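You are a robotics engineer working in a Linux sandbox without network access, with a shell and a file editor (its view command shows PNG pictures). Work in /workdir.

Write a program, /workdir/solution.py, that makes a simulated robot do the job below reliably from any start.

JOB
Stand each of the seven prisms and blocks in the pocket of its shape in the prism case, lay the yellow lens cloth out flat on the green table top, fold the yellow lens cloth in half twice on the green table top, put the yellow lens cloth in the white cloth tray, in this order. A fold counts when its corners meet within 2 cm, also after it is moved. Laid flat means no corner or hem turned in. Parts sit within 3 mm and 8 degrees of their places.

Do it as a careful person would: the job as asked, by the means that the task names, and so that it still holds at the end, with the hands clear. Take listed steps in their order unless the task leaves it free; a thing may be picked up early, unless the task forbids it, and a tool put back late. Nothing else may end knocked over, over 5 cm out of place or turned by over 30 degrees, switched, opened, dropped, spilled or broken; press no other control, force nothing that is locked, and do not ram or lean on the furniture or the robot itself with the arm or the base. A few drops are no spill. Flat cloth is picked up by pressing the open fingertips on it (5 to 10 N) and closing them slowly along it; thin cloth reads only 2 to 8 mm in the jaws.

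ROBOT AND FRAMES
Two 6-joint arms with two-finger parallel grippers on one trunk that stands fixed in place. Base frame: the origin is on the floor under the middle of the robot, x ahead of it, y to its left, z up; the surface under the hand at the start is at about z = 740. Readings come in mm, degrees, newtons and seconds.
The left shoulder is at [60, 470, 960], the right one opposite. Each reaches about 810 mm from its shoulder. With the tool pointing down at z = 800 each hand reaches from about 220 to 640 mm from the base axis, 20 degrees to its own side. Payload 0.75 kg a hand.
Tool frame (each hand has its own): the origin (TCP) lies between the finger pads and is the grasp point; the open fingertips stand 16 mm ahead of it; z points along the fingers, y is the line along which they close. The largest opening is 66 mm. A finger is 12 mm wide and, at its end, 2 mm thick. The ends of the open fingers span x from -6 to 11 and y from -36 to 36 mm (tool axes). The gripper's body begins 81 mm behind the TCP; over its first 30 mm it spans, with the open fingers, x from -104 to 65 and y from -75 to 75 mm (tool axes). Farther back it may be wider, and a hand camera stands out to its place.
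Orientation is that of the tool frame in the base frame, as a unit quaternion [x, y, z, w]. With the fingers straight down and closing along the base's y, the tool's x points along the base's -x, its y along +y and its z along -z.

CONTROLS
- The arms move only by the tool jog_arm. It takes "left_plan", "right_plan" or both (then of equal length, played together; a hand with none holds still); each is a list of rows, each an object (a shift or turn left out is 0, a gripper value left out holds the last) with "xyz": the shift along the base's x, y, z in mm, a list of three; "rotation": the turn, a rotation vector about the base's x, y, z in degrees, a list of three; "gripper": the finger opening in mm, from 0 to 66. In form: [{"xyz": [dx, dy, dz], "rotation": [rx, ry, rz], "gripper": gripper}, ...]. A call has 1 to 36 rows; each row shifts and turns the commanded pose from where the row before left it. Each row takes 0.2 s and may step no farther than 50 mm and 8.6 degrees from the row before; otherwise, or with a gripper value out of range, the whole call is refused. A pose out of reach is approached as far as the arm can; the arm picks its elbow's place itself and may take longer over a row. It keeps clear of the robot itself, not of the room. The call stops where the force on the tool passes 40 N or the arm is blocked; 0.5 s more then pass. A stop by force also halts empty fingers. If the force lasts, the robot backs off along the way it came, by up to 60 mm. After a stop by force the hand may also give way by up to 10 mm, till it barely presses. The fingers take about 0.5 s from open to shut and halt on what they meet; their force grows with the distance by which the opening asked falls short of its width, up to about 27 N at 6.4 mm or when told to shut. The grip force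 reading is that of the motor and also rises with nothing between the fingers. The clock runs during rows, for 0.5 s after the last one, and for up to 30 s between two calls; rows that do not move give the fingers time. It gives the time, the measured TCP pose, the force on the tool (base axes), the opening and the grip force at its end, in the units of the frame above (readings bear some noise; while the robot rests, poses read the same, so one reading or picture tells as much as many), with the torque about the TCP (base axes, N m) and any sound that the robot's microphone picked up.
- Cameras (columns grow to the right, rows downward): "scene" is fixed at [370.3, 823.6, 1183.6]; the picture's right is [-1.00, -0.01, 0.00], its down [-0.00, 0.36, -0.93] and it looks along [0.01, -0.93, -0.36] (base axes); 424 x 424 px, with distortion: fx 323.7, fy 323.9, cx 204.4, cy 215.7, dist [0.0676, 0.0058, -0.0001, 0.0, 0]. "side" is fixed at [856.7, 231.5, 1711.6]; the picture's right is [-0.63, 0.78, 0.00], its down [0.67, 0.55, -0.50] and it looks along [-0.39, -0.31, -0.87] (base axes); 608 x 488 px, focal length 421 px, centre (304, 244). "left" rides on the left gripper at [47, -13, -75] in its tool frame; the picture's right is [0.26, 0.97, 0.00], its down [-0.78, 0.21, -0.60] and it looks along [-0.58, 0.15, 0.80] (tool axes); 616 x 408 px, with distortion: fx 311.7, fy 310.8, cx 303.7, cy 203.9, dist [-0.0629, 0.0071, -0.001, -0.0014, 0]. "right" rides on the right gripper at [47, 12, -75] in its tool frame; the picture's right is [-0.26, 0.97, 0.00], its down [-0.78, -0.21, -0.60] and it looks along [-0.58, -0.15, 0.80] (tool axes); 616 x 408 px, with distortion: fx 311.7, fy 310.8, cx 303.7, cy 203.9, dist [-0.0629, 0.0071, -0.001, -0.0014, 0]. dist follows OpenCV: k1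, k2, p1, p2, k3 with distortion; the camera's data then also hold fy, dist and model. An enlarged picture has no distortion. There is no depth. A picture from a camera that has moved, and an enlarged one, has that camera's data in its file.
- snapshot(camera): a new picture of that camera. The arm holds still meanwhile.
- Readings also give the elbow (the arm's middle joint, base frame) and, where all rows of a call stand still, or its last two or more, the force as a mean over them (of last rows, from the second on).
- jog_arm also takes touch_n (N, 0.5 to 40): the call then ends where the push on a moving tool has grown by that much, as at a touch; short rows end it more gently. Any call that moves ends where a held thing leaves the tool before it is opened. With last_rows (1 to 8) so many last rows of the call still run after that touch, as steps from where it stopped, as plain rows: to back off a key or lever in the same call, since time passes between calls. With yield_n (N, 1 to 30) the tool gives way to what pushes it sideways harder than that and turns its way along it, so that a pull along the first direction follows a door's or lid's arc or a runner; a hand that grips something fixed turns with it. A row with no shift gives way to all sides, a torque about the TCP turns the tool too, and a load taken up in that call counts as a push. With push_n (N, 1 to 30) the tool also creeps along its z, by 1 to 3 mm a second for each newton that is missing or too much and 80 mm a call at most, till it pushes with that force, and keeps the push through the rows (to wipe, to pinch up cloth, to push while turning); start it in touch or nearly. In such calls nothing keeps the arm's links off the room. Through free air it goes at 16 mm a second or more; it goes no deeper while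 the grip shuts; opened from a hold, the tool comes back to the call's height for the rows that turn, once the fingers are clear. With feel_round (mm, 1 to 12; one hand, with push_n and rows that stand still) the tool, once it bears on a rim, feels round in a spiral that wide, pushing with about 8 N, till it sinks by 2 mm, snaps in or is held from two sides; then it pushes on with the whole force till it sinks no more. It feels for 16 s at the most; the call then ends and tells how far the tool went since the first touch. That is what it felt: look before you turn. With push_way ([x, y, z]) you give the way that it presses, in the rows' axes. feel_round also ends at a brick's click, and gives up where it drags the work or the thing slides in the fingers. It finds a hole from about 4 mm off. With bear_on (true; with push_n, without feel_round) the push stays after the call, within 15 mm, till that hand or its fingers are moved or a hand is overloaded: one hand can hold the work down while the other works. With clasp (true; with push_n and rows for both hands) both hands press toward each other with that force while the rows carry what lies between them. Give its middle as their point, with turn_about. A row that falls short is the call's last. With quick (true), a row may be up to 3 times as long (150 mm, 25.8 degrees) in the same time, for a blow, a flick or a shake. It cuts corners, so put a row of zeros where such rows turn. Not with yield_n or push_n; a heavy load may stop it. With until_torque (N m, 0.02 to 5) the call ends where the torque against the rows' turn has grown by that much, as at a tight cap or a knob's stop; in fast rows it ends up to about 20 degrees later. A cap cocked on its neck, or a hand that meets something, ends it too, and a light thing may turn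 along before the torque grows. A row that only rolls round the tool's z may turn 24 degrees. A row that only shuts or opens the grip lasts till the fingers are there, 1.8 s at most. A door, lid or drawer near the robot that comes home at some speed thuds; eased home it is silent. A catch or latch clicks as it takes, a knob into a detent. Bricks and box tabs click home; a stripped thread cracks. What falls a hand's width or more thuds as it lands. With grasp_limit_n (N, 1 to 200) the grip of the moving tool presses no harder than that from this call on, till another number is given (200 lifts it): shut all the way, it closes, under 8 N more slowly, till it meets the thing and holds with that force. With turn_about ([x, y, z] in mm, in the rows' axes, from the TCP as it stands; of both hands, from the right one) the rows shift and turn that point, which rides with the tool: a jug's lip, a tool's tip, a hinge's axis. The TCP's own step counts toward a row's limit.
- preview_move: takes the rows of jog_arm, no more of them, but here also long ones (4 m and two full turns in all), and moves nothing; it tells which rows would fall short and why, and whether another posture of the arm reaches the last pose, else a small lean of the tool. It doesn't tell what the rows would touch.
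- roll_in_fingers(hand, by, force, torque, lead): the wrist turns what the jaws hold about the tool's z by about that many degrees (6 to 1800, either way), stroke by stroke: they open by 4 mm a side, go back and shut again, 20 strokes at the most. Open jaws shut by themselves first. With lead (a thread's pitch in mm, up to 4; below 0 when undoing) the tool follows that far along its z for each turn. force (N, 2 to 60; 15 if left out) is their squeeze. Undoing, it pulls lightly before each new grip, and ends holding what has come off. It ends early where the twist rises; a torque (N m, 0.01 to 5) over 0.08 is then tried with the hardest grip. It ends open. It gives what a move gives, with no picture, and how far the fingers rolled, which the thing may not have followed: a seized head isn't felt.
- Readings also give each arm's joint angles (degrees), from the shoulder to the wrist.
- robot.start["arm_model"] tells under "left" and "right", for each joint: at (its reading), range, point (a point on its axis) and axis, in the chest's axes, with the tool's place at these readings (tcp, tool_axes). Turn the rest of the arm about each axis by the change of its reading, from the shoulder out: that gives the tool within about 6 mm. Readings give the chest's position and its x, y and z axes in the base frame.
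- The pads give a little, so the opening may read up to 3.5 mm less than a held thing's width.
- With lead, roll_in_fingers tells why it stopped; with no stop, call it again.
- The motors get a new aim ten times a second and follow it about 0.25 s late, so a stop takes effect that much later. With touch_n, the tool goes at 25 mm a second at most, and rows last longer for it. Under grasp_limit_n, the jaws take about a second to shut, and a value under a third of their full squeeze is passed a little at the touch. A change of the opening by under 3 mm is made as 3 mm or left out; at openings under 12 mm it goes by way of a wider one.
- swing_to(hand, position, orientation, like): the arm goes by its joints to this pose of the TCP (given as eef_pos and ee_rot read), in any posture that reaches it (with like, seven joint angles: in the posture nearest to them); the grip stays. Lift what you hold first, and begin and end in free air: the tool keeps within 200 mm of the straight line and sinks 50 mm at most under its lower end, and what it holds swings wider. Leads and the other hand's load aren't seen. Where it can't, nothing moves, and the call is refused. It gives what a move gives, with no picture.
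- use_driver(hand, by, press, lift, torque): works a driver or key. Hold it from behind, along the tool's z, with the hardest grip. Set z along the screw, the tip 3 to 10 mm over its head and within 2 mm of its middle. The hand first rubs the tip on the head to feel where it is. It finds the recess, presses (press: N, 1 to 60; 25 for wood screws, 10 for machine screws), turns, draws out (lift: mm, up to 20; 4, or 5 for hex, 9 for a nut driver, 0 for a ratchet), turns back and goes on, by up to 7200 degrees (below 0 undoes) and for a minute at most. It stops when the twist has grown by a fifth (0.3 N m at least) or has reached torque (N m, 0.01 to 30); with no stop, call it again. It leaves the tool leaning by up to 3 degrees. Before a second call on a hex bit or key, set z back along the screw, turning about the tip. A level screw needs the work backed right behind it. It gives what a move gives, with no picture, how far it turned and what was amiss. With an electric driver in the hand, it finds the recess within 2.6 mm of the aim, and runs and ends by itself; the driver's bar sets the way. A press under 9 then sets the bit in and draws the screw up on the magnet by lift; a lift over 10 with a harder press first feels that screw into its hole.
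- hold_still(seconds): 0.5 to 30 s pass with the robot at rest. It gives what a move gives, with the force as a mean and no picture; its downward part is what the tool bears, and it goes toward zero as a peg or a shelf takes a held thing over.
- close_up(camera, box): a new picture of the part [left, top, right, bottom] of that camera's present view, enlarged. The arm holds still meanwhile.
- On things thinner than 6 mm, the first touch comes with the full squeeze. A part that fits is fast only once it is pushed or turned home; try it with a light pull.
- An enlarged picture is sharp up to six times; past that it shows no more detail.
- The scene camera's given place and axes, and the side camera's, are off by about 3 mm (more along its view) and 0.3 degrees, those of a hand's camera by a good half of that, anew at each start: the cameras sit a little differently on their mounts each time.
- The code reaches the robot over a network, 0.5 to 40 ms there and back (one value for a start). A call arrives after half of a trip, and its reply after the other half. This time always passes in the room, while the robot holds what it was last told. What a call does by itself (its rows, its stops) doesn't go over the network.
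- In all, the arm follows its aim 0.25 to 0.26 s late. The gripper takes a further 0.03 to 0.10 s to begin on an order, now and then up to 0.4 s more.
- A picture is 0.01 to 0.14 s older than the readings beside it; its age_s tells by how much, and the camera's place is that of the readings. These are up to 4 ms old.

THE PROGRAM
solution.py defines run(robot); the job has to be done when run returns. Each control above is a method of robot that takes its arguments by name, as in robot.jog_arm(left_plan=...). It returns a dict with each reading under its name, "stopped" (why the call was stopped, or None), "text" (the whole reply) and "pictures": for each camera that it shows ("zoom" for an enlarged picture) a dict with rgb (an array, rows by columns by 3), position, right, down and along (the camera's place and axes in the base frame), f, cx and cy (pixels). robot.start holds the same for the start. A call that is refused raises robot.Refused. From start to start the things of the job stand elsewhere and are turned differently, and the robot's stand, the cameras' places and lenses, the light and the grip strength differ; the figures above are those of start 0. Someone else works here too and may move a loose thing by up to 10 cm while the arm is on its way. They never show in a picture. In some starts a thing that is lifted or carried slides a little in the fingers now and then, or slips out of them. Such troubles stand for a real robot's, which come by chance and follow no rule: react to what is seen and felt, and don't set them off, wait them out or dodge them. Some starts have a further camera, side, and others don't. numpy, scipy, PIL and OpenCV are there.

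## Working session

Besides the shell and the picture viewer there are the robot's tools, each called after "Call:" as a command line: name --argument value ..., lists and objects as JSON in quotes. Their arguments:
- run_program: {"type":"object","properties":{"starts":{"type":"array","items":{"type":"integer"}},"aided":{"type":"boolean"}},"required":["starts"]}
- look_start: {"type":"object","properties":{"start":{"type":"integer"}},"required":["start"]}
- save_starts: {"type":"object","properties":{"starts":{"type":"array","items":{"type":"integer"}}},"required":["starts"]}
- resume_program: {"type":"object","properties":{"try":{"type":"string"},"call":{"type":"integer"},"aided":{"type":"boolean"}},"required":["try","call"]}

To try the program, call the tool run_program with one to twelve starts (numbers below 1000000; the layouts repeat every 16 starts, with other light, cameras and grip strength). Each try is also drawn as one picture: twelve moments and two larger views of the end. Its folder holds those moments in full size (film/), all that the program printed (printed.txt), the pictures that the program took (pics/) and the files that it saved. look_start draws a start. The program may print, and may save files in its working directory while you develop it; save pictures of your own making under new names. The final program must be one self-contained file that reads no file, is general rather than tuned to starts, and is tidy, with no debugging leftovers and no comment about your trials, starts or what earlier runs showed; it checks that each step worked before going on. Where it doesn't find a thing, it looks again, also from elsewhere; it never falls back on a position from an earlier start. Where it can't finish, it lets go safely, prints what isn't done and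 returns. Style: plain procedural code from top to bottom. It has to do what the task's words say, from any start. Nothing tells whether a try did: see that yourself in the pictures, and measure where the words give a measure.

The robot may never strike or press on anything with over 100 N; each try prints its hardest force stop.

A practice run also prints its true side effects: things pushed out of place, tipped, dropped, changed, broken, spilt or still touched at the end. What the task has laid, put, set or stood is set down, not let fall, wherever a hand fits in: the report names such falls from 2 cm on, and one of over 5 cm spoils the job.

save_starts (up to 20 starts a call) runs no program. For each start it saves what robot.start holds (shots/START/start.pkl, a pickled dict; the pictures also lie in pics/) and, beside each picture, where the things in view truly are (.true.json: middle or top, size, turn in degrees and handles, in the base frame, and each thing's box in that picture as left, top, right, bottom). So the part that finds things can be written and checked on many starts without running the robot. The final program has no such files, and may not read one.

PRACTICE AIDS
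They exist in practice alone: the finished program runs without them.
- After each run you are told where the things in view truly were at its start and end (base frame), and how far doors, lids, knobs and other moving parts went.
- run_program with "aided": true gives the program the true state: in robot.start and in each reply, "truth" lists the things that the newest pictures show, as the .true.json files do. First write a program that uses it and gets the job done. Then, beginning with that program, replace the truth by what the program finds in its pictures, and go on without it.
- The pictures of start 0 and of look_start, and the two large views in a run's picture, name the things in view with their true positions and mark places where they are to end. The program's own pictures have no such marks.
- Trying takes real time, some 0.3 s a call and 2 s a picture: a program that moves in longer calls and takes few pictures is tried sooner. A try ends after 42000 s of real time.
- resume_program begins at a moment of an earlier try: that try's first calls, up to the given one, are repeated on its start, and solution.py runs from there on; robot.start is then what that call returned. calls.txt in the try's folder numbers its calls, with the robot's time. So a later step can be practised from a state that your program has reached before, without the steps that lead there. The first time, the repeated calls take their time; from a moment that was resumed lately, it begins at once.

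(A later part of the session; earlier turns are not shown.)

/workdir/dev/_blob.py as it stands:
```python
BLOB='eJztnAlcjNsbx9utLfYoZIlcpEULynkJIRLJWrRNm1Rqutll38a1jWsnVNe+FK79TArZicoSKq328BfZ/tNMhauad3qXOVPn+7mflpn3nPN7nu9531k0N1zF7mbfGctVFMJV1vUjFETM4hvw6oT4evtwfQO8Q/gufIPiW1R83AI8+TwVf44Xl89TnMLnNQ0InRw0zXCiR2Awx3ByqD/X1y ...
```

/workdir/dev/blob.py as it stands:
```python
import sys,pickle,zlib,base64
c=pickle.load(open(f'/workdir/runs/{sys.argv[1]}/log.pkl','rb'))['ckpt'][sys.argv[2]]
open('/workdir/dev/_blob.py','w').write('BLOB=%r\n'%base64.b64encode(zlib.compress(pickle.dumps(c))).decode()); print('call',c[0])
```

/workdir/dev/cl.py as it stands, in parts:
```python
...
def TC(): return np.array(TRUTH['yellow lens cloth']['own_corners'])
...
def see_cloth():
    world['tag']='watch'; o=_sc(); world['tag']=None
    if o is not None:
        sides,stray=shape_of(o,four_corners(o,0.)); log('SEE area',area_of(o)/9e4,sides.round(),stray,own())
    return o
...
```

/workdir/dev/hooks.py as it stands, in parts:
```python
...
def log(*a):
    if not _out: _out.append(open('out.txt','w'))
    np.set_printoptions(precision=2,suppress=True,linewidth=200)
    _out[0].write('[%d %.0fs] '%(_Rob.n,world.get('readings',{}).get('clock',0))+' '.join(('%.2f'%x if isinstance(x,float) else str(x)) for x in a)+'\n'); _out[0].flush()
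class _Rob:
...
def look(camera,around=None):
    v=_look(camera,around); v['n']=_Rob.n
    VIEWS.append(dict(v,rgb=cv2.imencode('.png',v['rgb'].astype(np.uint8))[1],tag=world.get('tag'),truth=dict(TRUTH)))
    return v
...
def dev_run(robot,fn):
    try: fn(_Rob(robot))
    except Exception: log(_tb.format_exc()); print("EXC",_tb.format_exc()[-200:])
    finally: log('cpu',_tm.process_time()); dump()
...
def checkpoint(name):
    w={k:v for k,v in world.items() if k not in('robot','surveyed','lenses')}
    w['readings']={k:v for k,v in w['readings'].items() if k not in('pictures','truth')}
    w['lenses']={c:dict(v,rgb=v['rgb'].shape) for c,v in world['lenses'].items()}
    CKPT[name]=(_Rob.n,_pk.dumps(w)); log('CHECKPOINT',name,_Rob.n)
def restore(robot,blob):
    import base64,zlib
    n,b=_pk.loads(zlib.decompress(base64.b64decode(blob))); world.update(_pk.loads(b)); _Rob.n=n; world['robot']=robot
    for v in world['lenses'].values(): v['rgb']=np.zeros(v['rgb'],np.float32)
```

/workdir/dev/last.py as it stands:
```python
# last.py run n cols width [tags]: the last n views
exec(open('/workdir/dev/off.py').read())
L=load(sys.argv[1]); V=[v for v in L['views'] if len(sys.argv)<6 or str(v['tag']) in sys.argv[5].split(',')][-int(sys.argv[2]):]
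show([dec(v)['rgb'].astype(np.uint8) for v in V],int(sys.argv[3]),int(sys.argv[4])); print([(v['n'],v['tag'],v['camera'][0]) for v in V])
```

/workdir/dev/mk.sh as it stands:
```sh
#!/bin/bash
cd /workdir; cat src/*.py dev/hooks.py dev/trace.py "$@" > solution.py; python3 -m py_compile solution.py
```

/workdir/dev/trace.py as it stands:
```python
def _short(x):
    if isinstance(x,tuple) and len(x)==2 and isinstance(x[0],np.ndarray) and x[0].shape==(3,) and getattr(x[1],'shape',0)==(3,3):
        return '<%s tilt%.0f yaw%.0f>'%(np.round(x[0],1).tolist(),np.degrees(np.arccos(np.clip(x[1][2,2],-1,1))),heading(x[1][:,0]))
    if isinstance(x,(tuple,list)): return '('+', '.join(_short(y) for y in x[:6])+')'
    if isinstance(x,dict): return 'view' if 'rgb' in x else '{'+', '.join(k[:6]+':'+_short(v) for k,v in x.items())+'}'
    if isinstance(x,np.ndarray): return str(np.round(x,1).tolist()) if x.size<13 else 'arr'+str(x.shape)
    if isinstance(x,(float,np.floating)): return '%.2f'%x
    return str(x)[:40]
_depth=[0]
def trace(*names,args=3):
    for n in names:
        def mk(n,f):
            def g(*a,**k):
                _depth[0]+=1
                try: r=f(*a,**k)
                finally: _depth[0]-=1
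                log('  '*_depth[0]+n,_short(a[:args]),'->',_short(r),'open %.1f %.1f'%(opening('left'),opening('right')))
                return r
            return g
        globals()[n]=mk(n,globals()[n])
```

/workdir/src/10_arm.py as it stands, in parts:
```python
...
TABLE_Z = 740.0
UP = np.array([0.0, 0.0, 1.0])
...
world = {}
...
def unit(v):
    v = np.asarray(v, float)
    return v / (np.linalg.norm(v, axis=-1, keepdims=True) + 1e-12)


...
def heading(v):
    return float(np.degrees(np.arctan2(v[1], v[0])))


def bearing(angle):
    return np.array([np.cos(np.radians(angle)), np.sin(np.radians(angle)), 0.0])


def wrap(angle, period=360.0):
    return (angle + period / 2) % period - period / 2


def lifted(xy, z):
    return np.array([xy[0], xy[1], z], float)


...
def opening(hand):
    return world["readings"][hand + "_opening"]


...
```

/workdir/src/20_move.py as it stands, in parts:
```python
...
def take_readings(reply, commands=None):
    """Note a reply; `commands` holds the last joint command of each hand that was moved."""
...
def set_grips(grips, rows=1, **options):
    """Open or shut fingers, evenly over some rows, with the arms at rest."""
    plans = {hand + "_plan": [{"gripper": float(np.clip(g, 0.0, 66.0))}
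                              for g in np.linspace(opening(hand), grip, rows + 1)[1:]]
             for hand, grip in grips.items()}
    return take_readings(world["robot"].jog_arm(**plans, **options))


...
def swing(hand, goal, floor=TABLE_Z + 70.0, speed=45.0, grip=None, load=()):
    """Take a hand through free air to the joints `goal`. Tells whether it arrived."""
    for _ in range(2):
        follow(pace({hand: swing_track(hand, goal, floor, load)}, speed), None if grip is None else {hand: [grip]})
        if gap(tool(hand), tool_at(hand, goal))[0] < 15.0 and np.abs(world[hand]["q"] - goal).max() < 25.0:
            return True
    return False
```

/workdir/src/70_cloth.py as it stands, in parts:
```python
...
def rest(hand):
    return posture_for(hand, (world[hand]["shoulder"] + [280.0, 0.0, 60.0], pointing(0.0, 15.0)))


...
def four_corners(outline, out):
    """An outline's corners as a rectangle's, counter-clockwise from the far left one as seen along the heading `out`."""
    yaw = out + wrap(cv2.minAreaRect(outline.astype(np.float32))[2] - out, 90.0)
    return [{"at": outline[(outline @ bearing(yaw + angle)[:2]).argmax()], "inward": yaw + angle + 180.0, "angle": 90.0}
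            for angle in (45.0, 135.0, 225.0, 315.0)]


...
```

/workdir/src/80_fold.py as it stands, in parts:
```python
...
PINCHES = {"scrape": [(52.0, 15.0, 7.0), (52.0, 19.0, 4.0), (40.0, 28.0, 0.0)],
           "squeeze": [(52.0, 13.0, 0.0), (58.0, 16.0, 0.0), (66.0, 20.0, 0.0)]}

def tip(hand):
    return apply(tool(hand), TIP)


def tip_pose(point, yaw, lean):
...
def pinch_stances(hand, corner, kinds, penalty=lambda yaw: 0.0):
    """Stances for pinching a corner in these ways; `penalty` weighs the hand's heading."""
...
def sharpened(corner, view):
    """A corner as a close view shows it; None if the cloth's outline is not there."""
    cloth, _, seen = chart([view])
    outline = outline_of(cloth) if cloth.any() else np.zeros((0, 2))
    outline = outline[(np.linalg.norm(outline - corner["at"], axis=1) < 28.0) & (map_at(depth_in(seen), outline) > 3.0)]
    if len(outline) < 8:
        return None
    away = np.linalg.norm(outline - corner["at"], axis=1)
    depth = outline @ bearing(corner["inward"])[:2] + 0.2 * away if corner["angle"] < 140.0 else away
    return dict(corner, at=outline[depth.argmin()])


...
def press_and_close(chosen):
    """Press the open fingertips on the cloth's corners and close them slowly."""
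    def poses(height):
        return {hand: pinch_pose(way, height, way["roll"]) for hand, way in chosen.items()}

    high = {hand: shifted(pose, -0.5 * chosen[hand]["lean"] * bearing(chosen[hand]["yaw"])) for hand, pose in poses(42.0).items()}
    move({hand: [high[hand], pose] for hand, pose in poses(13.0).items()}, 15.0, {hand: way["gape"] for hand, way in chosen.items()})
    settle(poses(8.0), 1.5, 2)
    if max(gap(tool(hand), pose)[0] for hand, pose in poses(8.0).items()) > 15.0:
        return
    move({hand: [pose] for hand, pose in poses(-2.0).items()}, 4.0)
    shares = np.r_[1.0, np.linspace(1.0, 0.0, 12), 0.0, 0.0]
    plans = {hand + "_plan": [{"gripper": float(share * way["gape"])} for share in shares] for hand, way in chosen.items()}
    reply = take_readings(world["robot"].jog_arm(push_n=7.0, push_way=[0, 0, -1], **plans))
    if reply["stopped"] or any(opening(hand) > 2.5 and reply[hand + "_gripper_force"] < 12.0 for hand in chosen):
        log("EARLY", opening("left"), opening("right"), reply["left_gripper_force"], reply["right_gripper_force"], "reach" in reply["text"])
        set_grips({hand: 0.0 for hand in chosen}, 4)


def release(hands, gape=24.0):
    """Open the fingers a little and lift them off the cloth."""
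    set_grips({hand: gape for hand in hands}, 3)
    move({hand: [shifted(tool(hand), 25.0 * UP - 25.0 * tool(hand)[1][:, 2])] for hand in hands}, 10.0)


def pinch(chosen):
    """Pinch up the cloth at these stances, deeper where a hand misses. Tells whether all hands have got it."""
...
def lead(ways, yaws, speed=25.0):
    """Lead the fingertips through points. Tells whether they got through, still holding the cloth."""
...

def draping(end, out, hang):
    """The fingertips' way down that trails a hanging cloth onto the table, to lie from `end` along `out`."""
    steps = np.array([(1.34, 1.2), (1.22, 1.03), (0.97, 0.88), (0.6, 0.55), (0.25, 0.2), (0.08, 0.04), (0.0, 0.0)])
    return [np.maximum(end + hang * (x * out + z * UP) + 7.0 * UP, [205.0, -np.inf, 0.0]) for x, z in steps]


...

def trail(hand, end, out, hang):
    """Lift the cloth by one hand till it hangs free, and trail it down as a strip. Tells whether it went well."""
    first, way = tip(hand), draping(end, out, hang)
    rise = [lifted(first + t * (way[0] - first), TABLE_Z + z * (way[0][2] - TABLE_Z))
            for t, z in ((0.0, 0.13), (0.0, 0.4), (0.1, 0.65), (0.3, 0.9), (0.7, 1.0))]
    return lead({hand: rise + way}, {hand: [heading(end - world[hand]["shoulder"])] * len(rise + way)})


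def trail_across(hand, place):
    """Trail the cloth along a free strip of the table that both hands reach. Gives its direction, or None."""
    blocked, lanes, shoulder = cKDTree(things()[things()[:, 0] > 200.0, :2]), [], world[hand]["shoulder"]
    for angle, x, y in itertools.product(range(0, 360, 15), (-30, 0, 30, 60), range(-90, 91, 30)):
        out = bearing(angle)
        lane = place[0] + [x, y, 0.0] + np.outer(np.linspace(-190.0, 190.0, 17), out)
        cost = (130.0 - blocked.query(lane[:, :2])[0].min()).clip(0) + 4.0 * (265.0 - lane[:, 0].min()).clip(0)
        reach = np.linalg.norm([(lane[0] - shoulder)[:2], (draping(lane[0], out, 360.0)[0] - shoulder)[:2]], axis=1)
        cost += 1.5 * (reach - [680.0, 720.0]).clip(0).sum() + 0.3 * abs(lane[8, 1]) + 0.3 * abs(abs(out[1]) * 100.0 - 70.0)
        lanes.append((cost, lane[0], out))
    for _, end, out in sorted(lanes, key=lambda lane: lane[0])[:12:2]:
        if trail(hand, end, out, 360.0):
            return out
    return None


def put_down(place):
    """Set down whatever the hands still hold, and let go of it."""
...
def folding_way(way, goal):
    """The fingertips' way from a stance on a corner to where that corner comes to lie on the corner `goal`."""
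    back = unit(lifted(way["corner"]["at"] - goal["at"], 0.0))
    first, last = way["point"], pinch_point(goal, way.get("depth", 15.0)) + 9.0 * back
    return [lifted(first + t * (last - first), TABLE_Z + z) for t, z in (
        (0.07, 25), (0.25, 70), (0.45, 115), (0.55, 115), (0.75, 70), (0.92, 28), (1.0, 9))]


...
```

View /workdir/v/a.png

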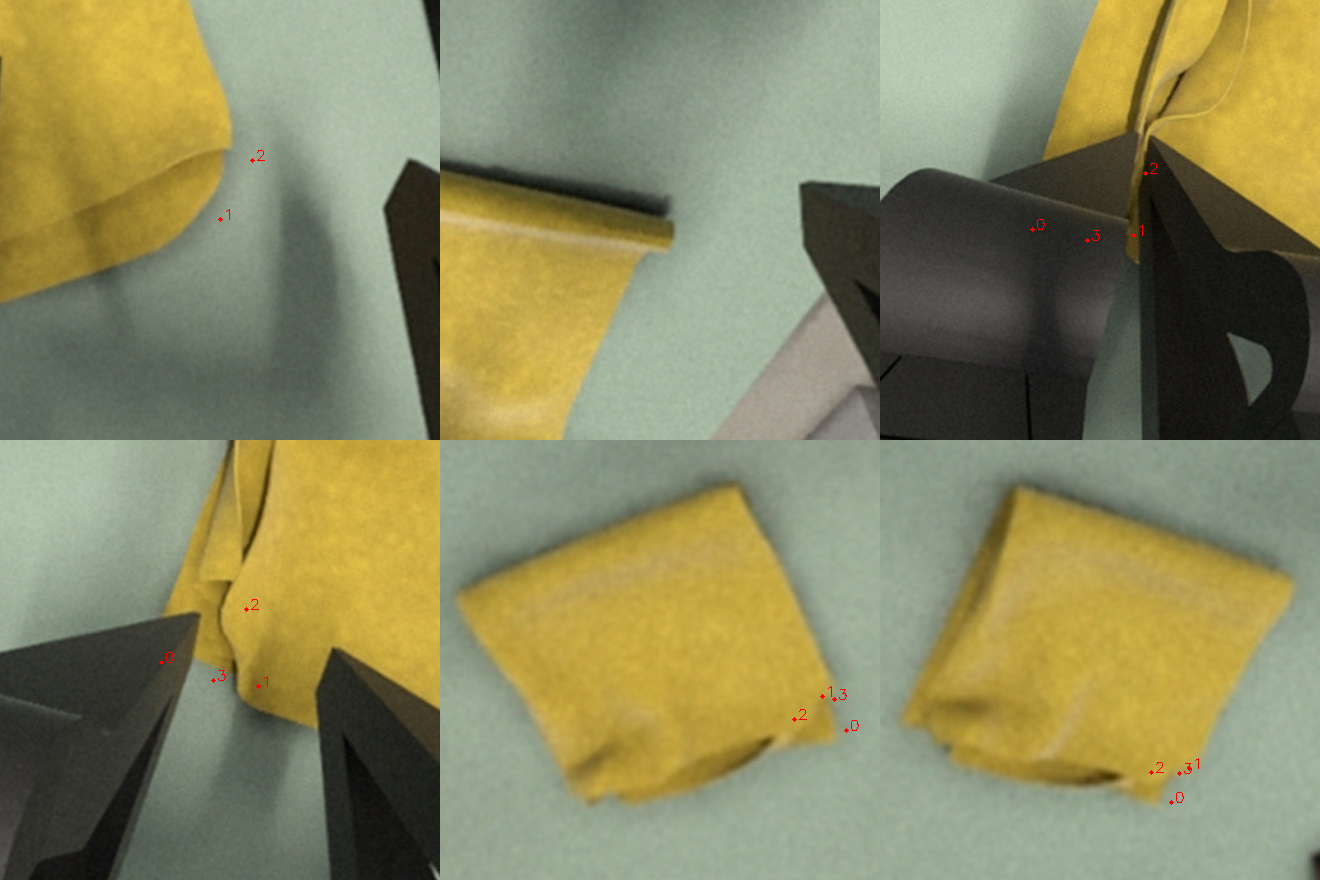

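```bash
cd /workdir && python3 - <<'E'
s=open('src/80_fold.py').read()
s=s.replace('''    return dict(corner, at=outline[depth.argmin()])
''','''    found, sight = outline[depth.argmin()], unit(corner["at"] - view["pose"][0][:2])
    return dict(corner, at=found - max(0.0, (found - corner["at"]) @ sight - 3.0) * sight)
''').replace('''    """A corner as a close view shows it; None if the cloth's outline is not there."""''','''    """A corner as a close view shows it, but no farther off, as a raised one seems to be; None if it is not there."""''')
a=s.index('    shares = np.r_[1.0'); b=s.index('def release')
s=s[:a]+'''    for rows in (12, 5, 3):
        shares = np.r_[1.0, np.linspace(1.0, 0.0, rows), 0.0, 0.0]
        plans = {hand + "_plan": [{"gripper": float(share * opening(hand) * (opening(hand) > 6.0))} for share in shares]
                 for hand in chosen}
        if not take_readings(world["robot"].jog_arm(push_n=7.0, push_way=[0, 0, -1], **plans))["stopped"]:
            break
    if any(opening(hand) > 3.5 and world["readings"][hand + "_gripper_force"] < 12.0 for hand in chosen):
        log("EARLY", opening("left"), opening("right"))
        set_grips({hand: 0.0 for hand in chosen}, 3)


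'''+s[b:]
s=s.replace('''way.get("depth", 15.0)) + 9.0 * back''','''way.get("depth", 15.0)) + FLAP * back''').replace('''\n\n\ndef tip(hand)''','''\nFLAP = 0.0\n\n\ndef tip(hand)''')
open('src/80_fold.py','w').write(s)
E
sed -n 1,16p src/80_fold.py; python3 dev/blob.py 038_start1 fold2; cat > dev/e34.py <<'E'
def spread4():
    T=TC(); D=np.linalg.norm(T[:,None]-T[None],axis=2); return 'D01 %.0f D32 %.0f D03 %.0f D12 %.0f max %.0f'%(D[0,1],D[3,2],D[0,3],D[1,2],D.max())
def main(robot):
    restore(robot,BLOB); hand='left'
    for (g,d,r),k,end,out in TR:
        o=see_cloth(); log(spread4()); T=TC().mean(0); C=min(four_corners(o,0.),key=lambda c:np.linalg.norm(c['at']-T[:2]))
        PINCHES[k]=[(g,d,r)]*3
        ways=pinch_stances(hand,C,[k],lambda y:0.5*abs(wrap(y+(90 if k=='scrape' else 0)-C['inward'],180)))
        if not ways: log('none'); continue
        swing('right',rest('right')); way=ways[0]
        if not pinch({hand:way}): continue
        world['tag']='study'; look(hand); log('pinched',spread4())
        out=bearing(out); first=tip(hand); W=draping(np.array(end),out,200.)
        rise=[lifted(first+t*(W[0]-first),TABLE_Z+z*(W[0][2]-TABLE_Z)) for t,z in ((0,.13),(0,.4),(.1,.65),(.3,.9),(.7,1))]
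        y=way['yaw']+wrap(heading(out)-C['inward'])
        log('lead',lead({hand:rise+W[:1]},{hand:np.linspace(way['yaw'],y,6)})); look('right'); log('hang',spread4())
        log('lead',lead({hand:W[1:]},{hand:[y]*6})); look(hand); log('down',spread4()); release([hand]); look(hand); world['cloth']=np.array(end)+100*out
    o=see_cloth(); log(spread4())
def run(robot): dev_run(robot,main)
TR=[((60,24,9),'scrape',(540,120,740.),-135),((60,22,9),'scrape',(330,130,740.),-45),((62,20,0),'squeeze',(330,130,740.),-45)]
E
dev/mk.sh dev/_blob.py dev/cl.py dev/e34.py
```

```text
# ---------------------------------------------------------------- handling the cloth

TIP = np.array([0.0, 0.0, 16.0])
# A corner is pinched in one of two ways. A scrape has one fingertip on the cloth and ploughs the corner up to it with the
# other; a squeeze has both on the table, beside the corner's two edges, and takes all layers. Their tries, in order:
# the opening, how far inside the corner its middle lies, and the roll that keeps the outer fingertip on the table.
PINCHES = {"scrape": [(52.0, 15.0, 7.0), (52.0, 19.0, 4.0), (40.0, 28.0, 0.0)],
           "squeeze": [(52.0, 13.0, 0.0), (58.0, 16.0, 0.0), (66.0, 20.0, 0.0)]}
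FLAP = 0.0


def tip(hand):
    return apply(tool(hand), TIP)

call 231
```

Call:
resume_program --try "038_start1" --call 231 --aided true

```text
start 1: the program ran to its end; ended at 520 s after 61 calls; force stops 0; side effects: none; picture: runs/039_start1/film.png
truly, at the start (base frame, mm): prism case middle [589.0, 359.0, 749.0], turned -54.0 degrees; triangular prism middle [312.0, 317.0, 761.0], turned -65.0 degrees; half round block middle [307.0, 475.0, 761.0], turned -98.0 degrees; right angle prism middle [387.0, 527.0, 761.0], turned 12.0 degrees; oblong block middle [303.0, 395.0, 761.0], turned -10.0 degrees; round rod lens middle [398.0, 250.0, 755.0], turned 97.0 degrees; splitter cube middle [365.0, 428.0, 761.0], turned -70.0 degrees; trapezoid prism middle [383.0, 337.0, 761.0], turned 130.0 degrees; yellow lens cloth middle [562.0, -253.0, 755.0], its own corners [[566.0, -176.0, 741.0], [595.0, -231.0, 742.0], [619.0, -382.0, 741.0], [512.0, -257.0, 745.0]], 23% lying open; green table top top [635.0, 350.0, 740.0], turned -90.0 degrees; white cloth tray inside top [383.0, -244.0, 743.0], turned -106.0 degrees; white cloth tray middle [383.0, -244.0, 752.0], turned -106.0 degrees; black pad middle [335.0, 400.0, 743.0], turned -90.0 degrees
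truly, at the end (base frame, mm): prism case middle [589.0, 359.0, 749.0], turned -54.0 degrees; triangular prism middle [312.0, 317.0, 761.0], turned -65.0 degrees; half round block middle [307.0, 475.0, 761.0], turned -98.0 degrees; right angle prism middle [387.0, 527.0, 761.0], turned 12.0 degrees; oblong block middle [303.0, 395.0, 761.0], turned -10.0 degrees; round rod lens middle [398.0, 250.0, 755.0], turned 97.0 degrees; splitter cube middle [365.0, 428.0, 761.0], turned -70.0 degrees; trapezoid prism middle [383.0, 337.0, 761.0], turned 130.0 degrees; yellow lens cloth middle [436.0, 37.0, 753.0], its own corners [[323.0, 156.0, 753.0], [424.0, -5.0, 741.0], [416.0, 13.0, 741.0], [461.0, -2.0, 753.0]], 30% lying open; green table top top [635.0, 350.0, 740.0], turned -90.0 degrees; white cloth tray inside top [383.0, -244.0, 743.0], turned -106.0 degrees; white cloth tray middle [383.0, -244.0, 752.0], turned -106.0 degrees
```

```bash
cd /workdir && R=$(ls -d runs/*_start1 | tail -1 | cut -d/ -f2); cut -c1-200 runs/$R/out.txt; python3 dev/top.py 4 330 $R
```

```text
[234 407s] SEE area 0.24 [138. 146. 132. 140.] 11.73 ([[589, 104, 748], [563, 102, 754], [572, 84, 751], [574, 104, 742]], 0.27, 769.0)
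[234 407s] D01 27 D32 22 D03 16 D12 20 max 27
[237 413s]  inspect {'l': ([591.0, 99.0], [593.0, 96.0], -45, 30, 9)}
[241 426s] PINCH l scrape 24 off 0 lean 30 ang 90 k0 d9 z7 new open 2.70
[241 426s] pinch () -> True open 2.7 65.9
[242 426s] pinched D01 20 D32 22 D03 10 D12 28 max 28
[243 431s] lead True
[244 431s] hang D01 19 D32 22 D03 9 D12 28 max 28
[245 435s] lead True
[246 435s] down D01 18 D32 22 D03 8 D12 27 max 27
[247 435s]  HELD {'l': ([540.0, 115.0, 746.0], 2.3, [(0, [-12.0, 14.0, 2.0]), (1, [-24.0, 21.0, 14.0]), (2, [-3.0, 5.0, 8.0]), (3, [-18.0, 20.0, 2.0])])}
[253 442s] SEE area 0.25 [126. 146. 140. 142.] 20.09 ([[535, 134, 746], [519, 147, 750], [542, 121, 751], [525, 137, 745]], 0.28, 767.0)
[253 442s] D01 21 D32 24 D03 10 D12 35 max 35
[256 447s]  inspect {'l': ([531.0, 140.0], [529.0, 139.0], -48, 15, 1)}
[260 462s] EARLY 3.60 65.90
[261 472s] PINCH l scrape 22 off 0 lean 15 ang 90 k3 d4 z4 used open 3.60
[261 472s] pinch () -> True open 3.6 65.9
[262 472s] pinched D01 24 D32 34 D03 17 D12 44 max 44
[263 476s] lead True
[264 476s] hang D01 236 D32 38 D03 243 D12 46 max 243
[265 482s] lead True
[266 482s] down D01 127 D32 41 D03 116 D12 53 max 127
[267 482s]  HELD {'l': ([329.0, 130.0, 744.0], 2.0, [(1, [-15.0, -4.0, 12.0]), (2, [27.0, 27.0, 6.0]), (3, [-6.0, 3.0, 3.0])])}
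[273 488s] SEE area 0.26 [ 93. 182. 148. 143.] 41.08 ([[433, 169, 748], [309, 138, 749], [357, 157, 748], [320, 140, 742]], 0.3, 770.0)
[273 488s] D01 128 D32 41 D03 117 D12 52 max 128
[276 495s]  inspect {'l': ([438.0, 163.0], [436.0, 159.0], -82, 15, 1)}
[280 505s] PINCH l squeeze 20 off -90 lean 15 ang 90 k0 d10 z7 used open 2.30
[280 505s] pinch () -> True open 2.3 65.9
[281 505s] pinched D01 99 D32 40 D03 90 D12 48 max 99
[282 509s] lead True
[283 509s] hang D01 220 D32 74 D03 180 D12 56 max 240
[284 513s] lead True
[285 513s] down D01 190 D32 49 D03 211 D12 20 max 211
[286 513s]  HELD {'l': ([330.0, 130.0, 750.0], 2.3, [(0, [-17.0, 18.0, 14.0])])}
[292 520s] SEE area 0.28 [240.  14. 264. 147.] 23.10 ([[323, 156, 753], [424, -5, 741], [416, 13, 741], [461, -2, 753]], 0.3, 788.0)
[292 520s] D01 190 D32 49 D03 210 D12 20 max 210
[292 520s] cpu 3.65
```

View /workdir/v/a.png

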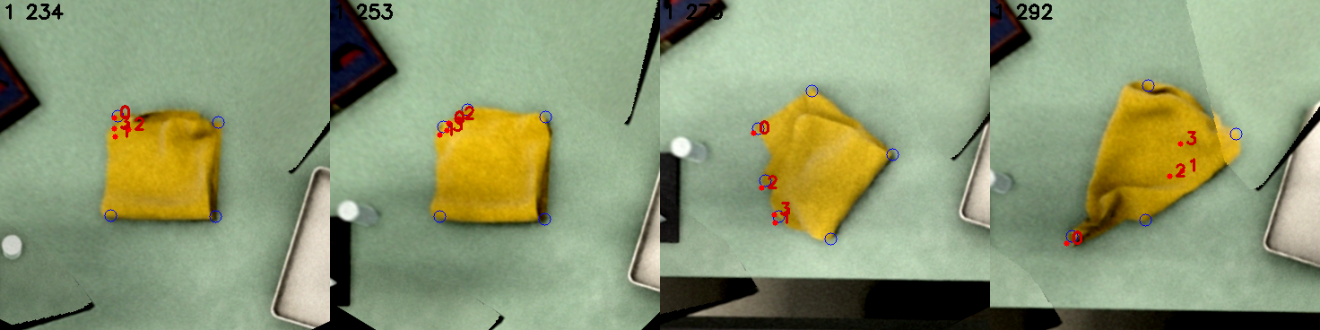

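```bash
cd /workdir && python3 - <<'E'
s=open('src/80_fold.py').read()
s=s.replace('''def draping(end, out, hang):
    """The fingertips' way down that trails a hanging cloth onto the table, to lie from `end` along `out`."""
    steps = np.array([(1.34, 1.2), (1.22, 1.03), (0.97, 0.88), (0.6, 0.55), (0.25, 0.2), (0.08, 0.04), (0.0, 0.0)])
    return [np.maximum(end + hang * (x * out + z * UP) + 7.0 * UP, [205.0, -np.inf, 0.0]) for x, z in steps]
''','''def draping(end, out, hang, room=np.inf):
    """The fingertips' way down that trails a hanging cloth onto the table, to lie from `end` along `out`."""
    steps = hang * np.array([(1.34, 1.2), (1.22, 1.03), (0.97, 0.88), (0.6, 0.55), (0.25, 0.2), (0.08, 0.04), (0, 0)])
    return [np.maximum(end + min(x, room) * out + (z + 7.0) * UP, [205.0, -np.inf, 0.0]) for x, z in steps]
''')
s=s.replace('''def trail(hand, end, out, hang):
    """Lift the cloth by one hand till it hangs free, and trail it down as a strip. Tells whether it went well."""
    first, way = tip(hand), draping(end, out, hang)
''','''def trail(hand, way, yaws):
    """Lift the cloth by one hand till it hangs free, and trail it down this way. Tells whether it went well."""
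    first = tip(hand)
''').replace('''    return lead({hand: rise + way}, {hand: [heading(end - world[hand]["shoulder"])] * len(rise + way)})''','''    return lead({hand: rise + way}, {hand: np.interp(range(len(rise + way)), (1, len(rise)), yaws)})''')
s=s.replace('''        if trail(hand, end, out, 360.0):''','''        if trail(hand, draping(end, out, 360.0), [heading(end - shoulder)] * 2):''')
open('src/80_fold.py','w').write(s)
s=open('src/85_spread.py').read()
s+='''

def carry_to_tray(corner):
    """Lift the folded cloth by its closed corner and lay it in the tray. Tells whether the hand got through with it."""
    ways = pinch_stances("right", corner, ["squeeze"])
    swing("left", rest("left"))
    if not ways or not pinch({"right": ways[0]}):
        return False
    diagonal = heading(world["tray"][1][:, 0]) + 45.0
    diagonal = corner["inward"] + wrap(diagonal - corner["inward"], 90.0)
    way = draping(world["tray"][0] - 92.0 * bearing(diagonal), bearing(diagonal), 195.0, 208.0)
    return trail("right", way, ways[0]["yaw"] + np.array([0.0, diagonal - corner["inward"]]))
'''
open('src/85_spread.py','w').write(s)
s=open('dev/cl.py').read()
s+='''def spread4():
    T=TC(); D=np.linalg.norm(T[:,None]-T[None],axis=2); return 'D01 %.0f D32 %.0f D03 %.0f D12 %.0f D02 %.0f D13 %.0f'%(D[0,1],D[3,2],D[0,3],D[1,2],D[0,2],D[1,3])
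'''
open('dev/cl.py','w').write(s)
E
cat > dev/e35.py <<'E'
def main(robot):
    restore(robot,BLOB); o=see_cloth(); log(spread4())
    log(carry_to_tray(four_corners(o,0.)[2])); put_down(world['place']); world['cloth']=world['tray'][0]; see_cloth(); log(spread4())
def run(robot): dev_run(robot,main)
E
dev/mk.sh dev/_blob.py dev/cl.py dev/e35.py
```

```text
(no output)
```

Call:
resume_program --try "038_start1" --call 231 --aided true

```text
start 1: the program ran to its end; ended at 442 s after 17 calls; force stops 0; side effects: none; picture: runs/040_start1/film.png
truly, at the start (base frame, mm): prism case middle [589.0, 359.0, 749.0], turned -54.0 degrees; triangular prism middle [312.0, 317.0, 761.0], turned -65.0 degrees; half round block middle [307.0, 475.0, 761.0], turned -98.0 degrees; right angle prism middle [387.0, 527.0, 761.0], turned 12.0 degrees; oblong block middle [303.0, 395.0, 761.0], turned -10.0 degrees; round rod lens middle [398.0, 250.0, 755.0], turned 97.0 degrees; splitter cube middle [365.0, 428.0, 761.0], turned -70.0 degrees; trapezoid prism middle [383.0, 337.0, 761.0], turned 130.0 degrees; yellow lens cloth middle [562.0, -253.0, 755.0], its own corners [[566.0, -176.0, 741.0], [595.0, -231.0, 742.0], [619.0, -382.0, 741.0], [512.0, -257.0, 745.0]], 23% lying open; green table top top [635.0, 350.0, 740.0], turned -90.0 degrees; white cloth tray inside top [383.0, -244.0, 743.0], turned -106.0 degrees; white cloth tray middle [383.0, -244.0, 752.0], turned -106.0 degrees; black pad middle [335.0, 400.0, 743.0], turned -90.0 degrees
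truly, at the end (base frame, mm): prism case middle [589.0, 359.0, 749.0], turned -54.0 degrees; triangular prism middle [312.0, 317.0, 761.0], turned -65.0 degrees; half round block middle [307.0, 475.0, 761.0], turned -98.0 degrees; right angle prism middle [387.0, 527.0, 761.0], turned 12.0 degrees; oblong block middle [303.0, 395.0, 761.0], turned -10.0 degrees; round rod lens middle [398.0, 250.0, 755.0], turned 97.0 degrees; splitter cube middle [365.0, 428.0, 761.0], turned -70.0 degrees; trapezoid prism middle [383.0, 337.0, 761.0], turned 130.0 degrees; yellow lens cloth middle [369.0, -259.0, 755.0], its own corners [[472.0, -247.0, 749.0], [427.0, -201.0, 754.0], [454.0, -256.0, 760.0], [461.0, -243.0, 747.0]], 22% lying open; green table top top [635.0, 350.0, 740.0], turned -90.0 degrees; white cloth tray inside top [383.0, -244.0, 743.0], turned -106.0 degrees; black pad middle [335.0, 400.0, 743.0], turned -90.0 degrees; white cloth tray middle [383.0, -244.0, 752.0], turned -106.0 degrees
```

```bash
cd /workdir && R=$(ls -d runs/*_start1 | tail -1 | cut -d/ -f2); cut -c1-200 runs/$R/out.txt; python3 dev/last.py $R 4 2 500
```

```text
[234 407s] SEE area 0.24 [140. 147. 132. 139.] 11.46 ([[589, 104, 748], [563, 102, 754], [572, 84, 751], [574, 104, 742]], 0.27, 769.0)
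[234 407s] D01 27 D32 22 D03 16 D12 20 D02 26 D13 16
[237 413s]  inspect {'r': ([452.0, -38.0], [453.0, -37.0], 45, 15, 0)}
[241 417s] STOPPED jog_arm stopped in row 9 (right hand): the held thing left the tool; the commanded pose is now the measured one
[242 428s] PINCH r squeeze 13 off -90 lean 15 ang 90 k2 d169 z10 used open 3.20
[242 428s] pinch () -> True open 65.8 3.2
[243 435s] trail () -> True open 65.8 3.1
[243 435s] True
[244 435s]  HELD {'r': ([298.0, -288.0, 748.0], 3.1, [])}
[248 442s] SEE area 0.20 [152. 131. 110. 124.] 23.25 ([[472, -247, 749], [427, -201, 754], [454, -256, 760], [461, -243, 747]], 0.22, 781.0)
[248 442s] D01 65 D32 20 D03 12 D12 62 D02 23 D13 54
[248 442s] cpu 1.27
[(234, 'watch', 'r'), (237, 'hover', 'r'), (244, 'held', 'r'), (248, 'watch', 'r')]
```

View /workdir/v/a.png

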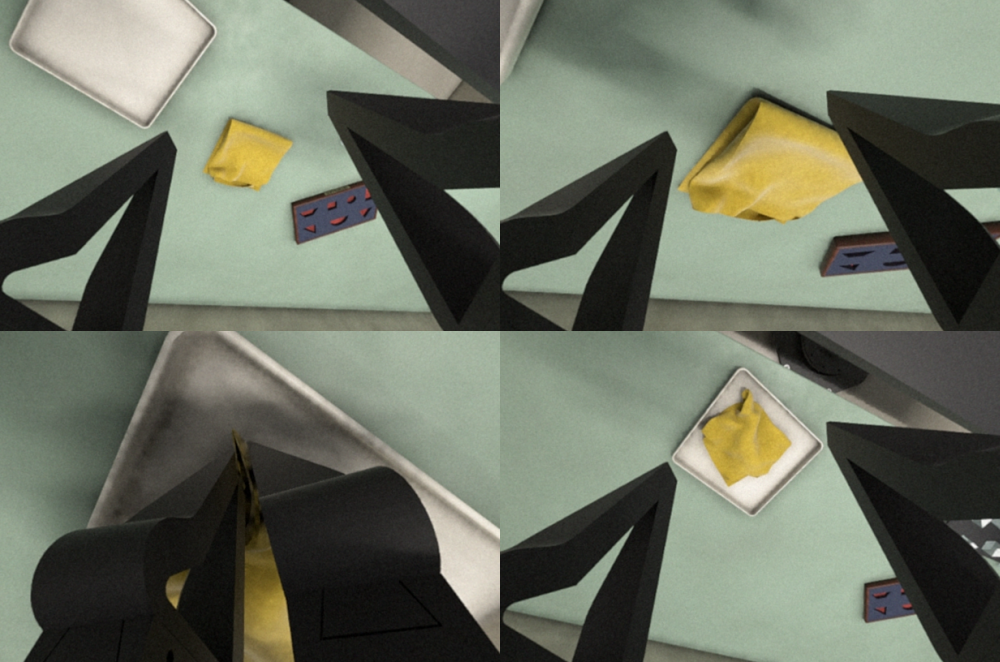

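```bash
cd /workdir && python3 - <<'E'
s=open('dev/e34.py').read()
s=s[s.index('def main'):s.index('TR=[')]
s+="TR=[((60,22,9),'scrape',(340,130,740.),-45),((64,20,0),'squeeze',(340,130,740.),-45),((64,20,0),'squeeze',(340,130,740.),-45)]\n"
s=s.replace("o=see_cloth(); log(spread4()); T=TC()","o=see_cloth(); log(spread4()); checkpoint('s%d'%_Rob.n); T=TC()")
open('dev/e34.py','w').write(s)
E
dev/mk.sh dev/_blob.py dev/cl.py dev/e34.py
```

```text
(no output)
```

Call:
resume_program --try "038_start1" --call 231 --aided true

```text
start 1: the program ran to its end; ended at 510 s after 61 calls; force stops 0; side effects: none; picture: runs/041_start1/film.png
truly, at the start (base frame, mm): prism case middle [589.0, 359.0, 749.0], turned -54.0 degrees; triangular prism middle [312.0, 317.0, 761.0], turned -65.0 degrees; half round block middle [307.0, 475.0, 761.0], turned -98.0 degrees; right angle prism middle [387.0, 527.0, 761.0], turned 12.0 degrees; oblong block middle [303.0, 395.0, 761.0], turned -10.0 degrees; round rod lens middle [398.0, 250.0, 755.0], turned 97.0 degrees; splitter cube middle [365.0, 428.0, 761.0], turned -70.0 degrees; trapezoid prism middle [383.0, 337.0, 761.0], turned 130.0 degrees; yellow lens cloth middle [562.0, -253.0, 755.0], its own corners [[566.0, -176.0, 741.0], [595.0, -231.0, 742.0], [619.0, -382.0, 741.0], [512.0, -257.0, 745.0]], 23% lying open; green table top top [635.0, 350.0, 740.0], turned -90.0 degrees; white cloth tray inside top [383.0, -244.0, 743.0], turned -106.0 degrees; white cloth tray middle [383.0, -244.0, 752.0], turned -106.0 degrees; black pad middle [335.0, 400.0, 743.0], turned -90.0 degrees
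truly, at the end (base frame, mm): prism case middle [589.0, 359.0, 749.0], turned -54.0 degrees; triangular prism middle [312.0, 317.0, 761.0], turned -65.0 degrees; half round block middle [307.0, 475.0, 761.0], turned -98.0 degrees; right angle prism middle [387.0, 527.0, 761.0], turned 12.0 degrees; oblong block middle [303.0, 395.0, 761.0], turned -10.0 degrees; round rod lens middle [398.0, 250.0, 755.0], turned 97.0 degrees; splitter cube middle [365.0, 428.0, 761.0], turned -70.0 degrees; trapezoid prism middle [383.0, 337.0, 761.0], turned 130.0 degrees; yellow lens cloth middle [390.0, 74.0, 753.0], its own corners [[343.0, -67.0, 746.0], [313.0, 148.0, 753.0], [321.0, 136.0, 741.0], [333.0, 139.0, 753.0]], 27% lying open; green table top top [635.0, 350.0, 740.0], turned -90.0 degrees; white cloth tray inside top [383.0, -244.0, 743.0], turned -106.0 degrees; white cloth tray middle [383.0, -244.0, 752.0], turned -106.0 degrees; black pad middle [335.0, 400.0, 743.0], turned -90.0 degrees
```

```bash
cd /workdir && R=$(ls -d runs/*_start1 | tail -1 | cut -d/ -f2); grep -v "lead\|pinch ()\|inspect" runs/$R/out.txt | cut -c1-200; python3 dev/top.py 4 330 $R
```

```text
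[234 407s] SEE area 0.24 [140. 147. 132. 139.] 11.54 ([[589, 104, 748], [563, 102, 754], [572, 84, 751], [574, 104, 742]], 0.27, 769.0)
[234 407s] D01 27 D32 22 D03 16 D12 20 D02 26 D13 16
[234 407s] CHECKPOINT s234 234
[241 427s] EARLY 3.90 65.90
[242 428s] PINCH l scrape 22 off 0 lean 30 ang 90 k0 d12 z7 new open 2.00
[243 428s] pinched D01 18 D32 15 D03 10 D12 20 D02 7 D13 11
[245 432s] hang D01 17 D32 15 D03 9 D12 19 D02 7 D13 11
[247 436s] down D01 15 D32 15 D03 9 D12 18 D02 6 D13 11
[248 436s]  HELD {'l': ([340.0, 129.0, 749.0], 1.8, [(0, [-12.0, -3.0, 7.0]), (1, [-17.0, -11.0, 19.0]), (2, [-8.0, 1.0, 9.0]), (3, [-19.0, -9.0, 9.0])])}
[254 448s] SEE area 0.23 [141. 114. 149. 136.] 14.28 ([[319, 134, 758], [307, 116, 758], [331, 133, 763], [311, 123, 754]], 0.25, 766.0)
[254 448s] D01 22 D32 24 D03 14 D12 30 D02 13 D13 9
[254 448s] CHECKPOINT s254 254
[261 464s] PINCH l squeeze 20 off -90 lean 0 ang 90 k1 d7 z17 used open 2.90
[262 464s] pinched D01 38 D32 20 D03 13 D12 14 D02 26 D13 29
[264 469s] hang D01 222 D32 13 D03 195 D12 23 D02 204 D13 29
[266 473s] down D01 154 D32 21 D03 165 D12 25 D02 165 D13 29
[267 473s]  HELD {'l': ([340.0, 130.0, 750.0], 2.7, [(1, [-2.0, 3.0, 11.0]), (2, [-6.0, 16.0, -10.0]), (3, [-25.0, 17.0, 0.0])])}
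[273 480s] SEE area 0.25 [143. 170. 126. 122.] 42.19 ([[313, -18, 746], [316, 149, 757], [337, 148, 741], [314, 143, 743]], 0.27, 788.0)
[273 480s] D01 167 D32 24 D03 161 D12 26 D02 168 D13 15
[273 480s] CHECKPOINT s273 273
[280 494s] PINCH l squeeze 20 off -90 lean 0 ang 90 k3 d8 z2 used open 2.90
[281 494s] pinched D01 162 D32 12 D03 154 D12 21 D02 158 D13 19
[283 499s] hang D01 184 D32 16 D03 194 D12 19 D02 178 D13 19
[285 503s] down D01 215 D32 17 D03 205 D12 24 D02 207 D13 19
[286 503s]  HELD {'l': ([340.0, 129.0, 749.0], 2.7, [(1, [-23.0, 17.0, 16.0]), (2, [-14.0, 10.0, -5.0]), (3, [-7.0, 8.0, 11.0])])}
[292 510s] SEE area 0.24 [134. 218. 105. 132.] 44.43 ([[343, -67, 746], [313, 148, 753], [321, 136, 741], [333, 139, 753]], 0.27, 780.0)
[292 510s] D01 217 D32 17 D03 206 D12 19 D02 204 D13 22
[292 510s] cpu 3.16
```

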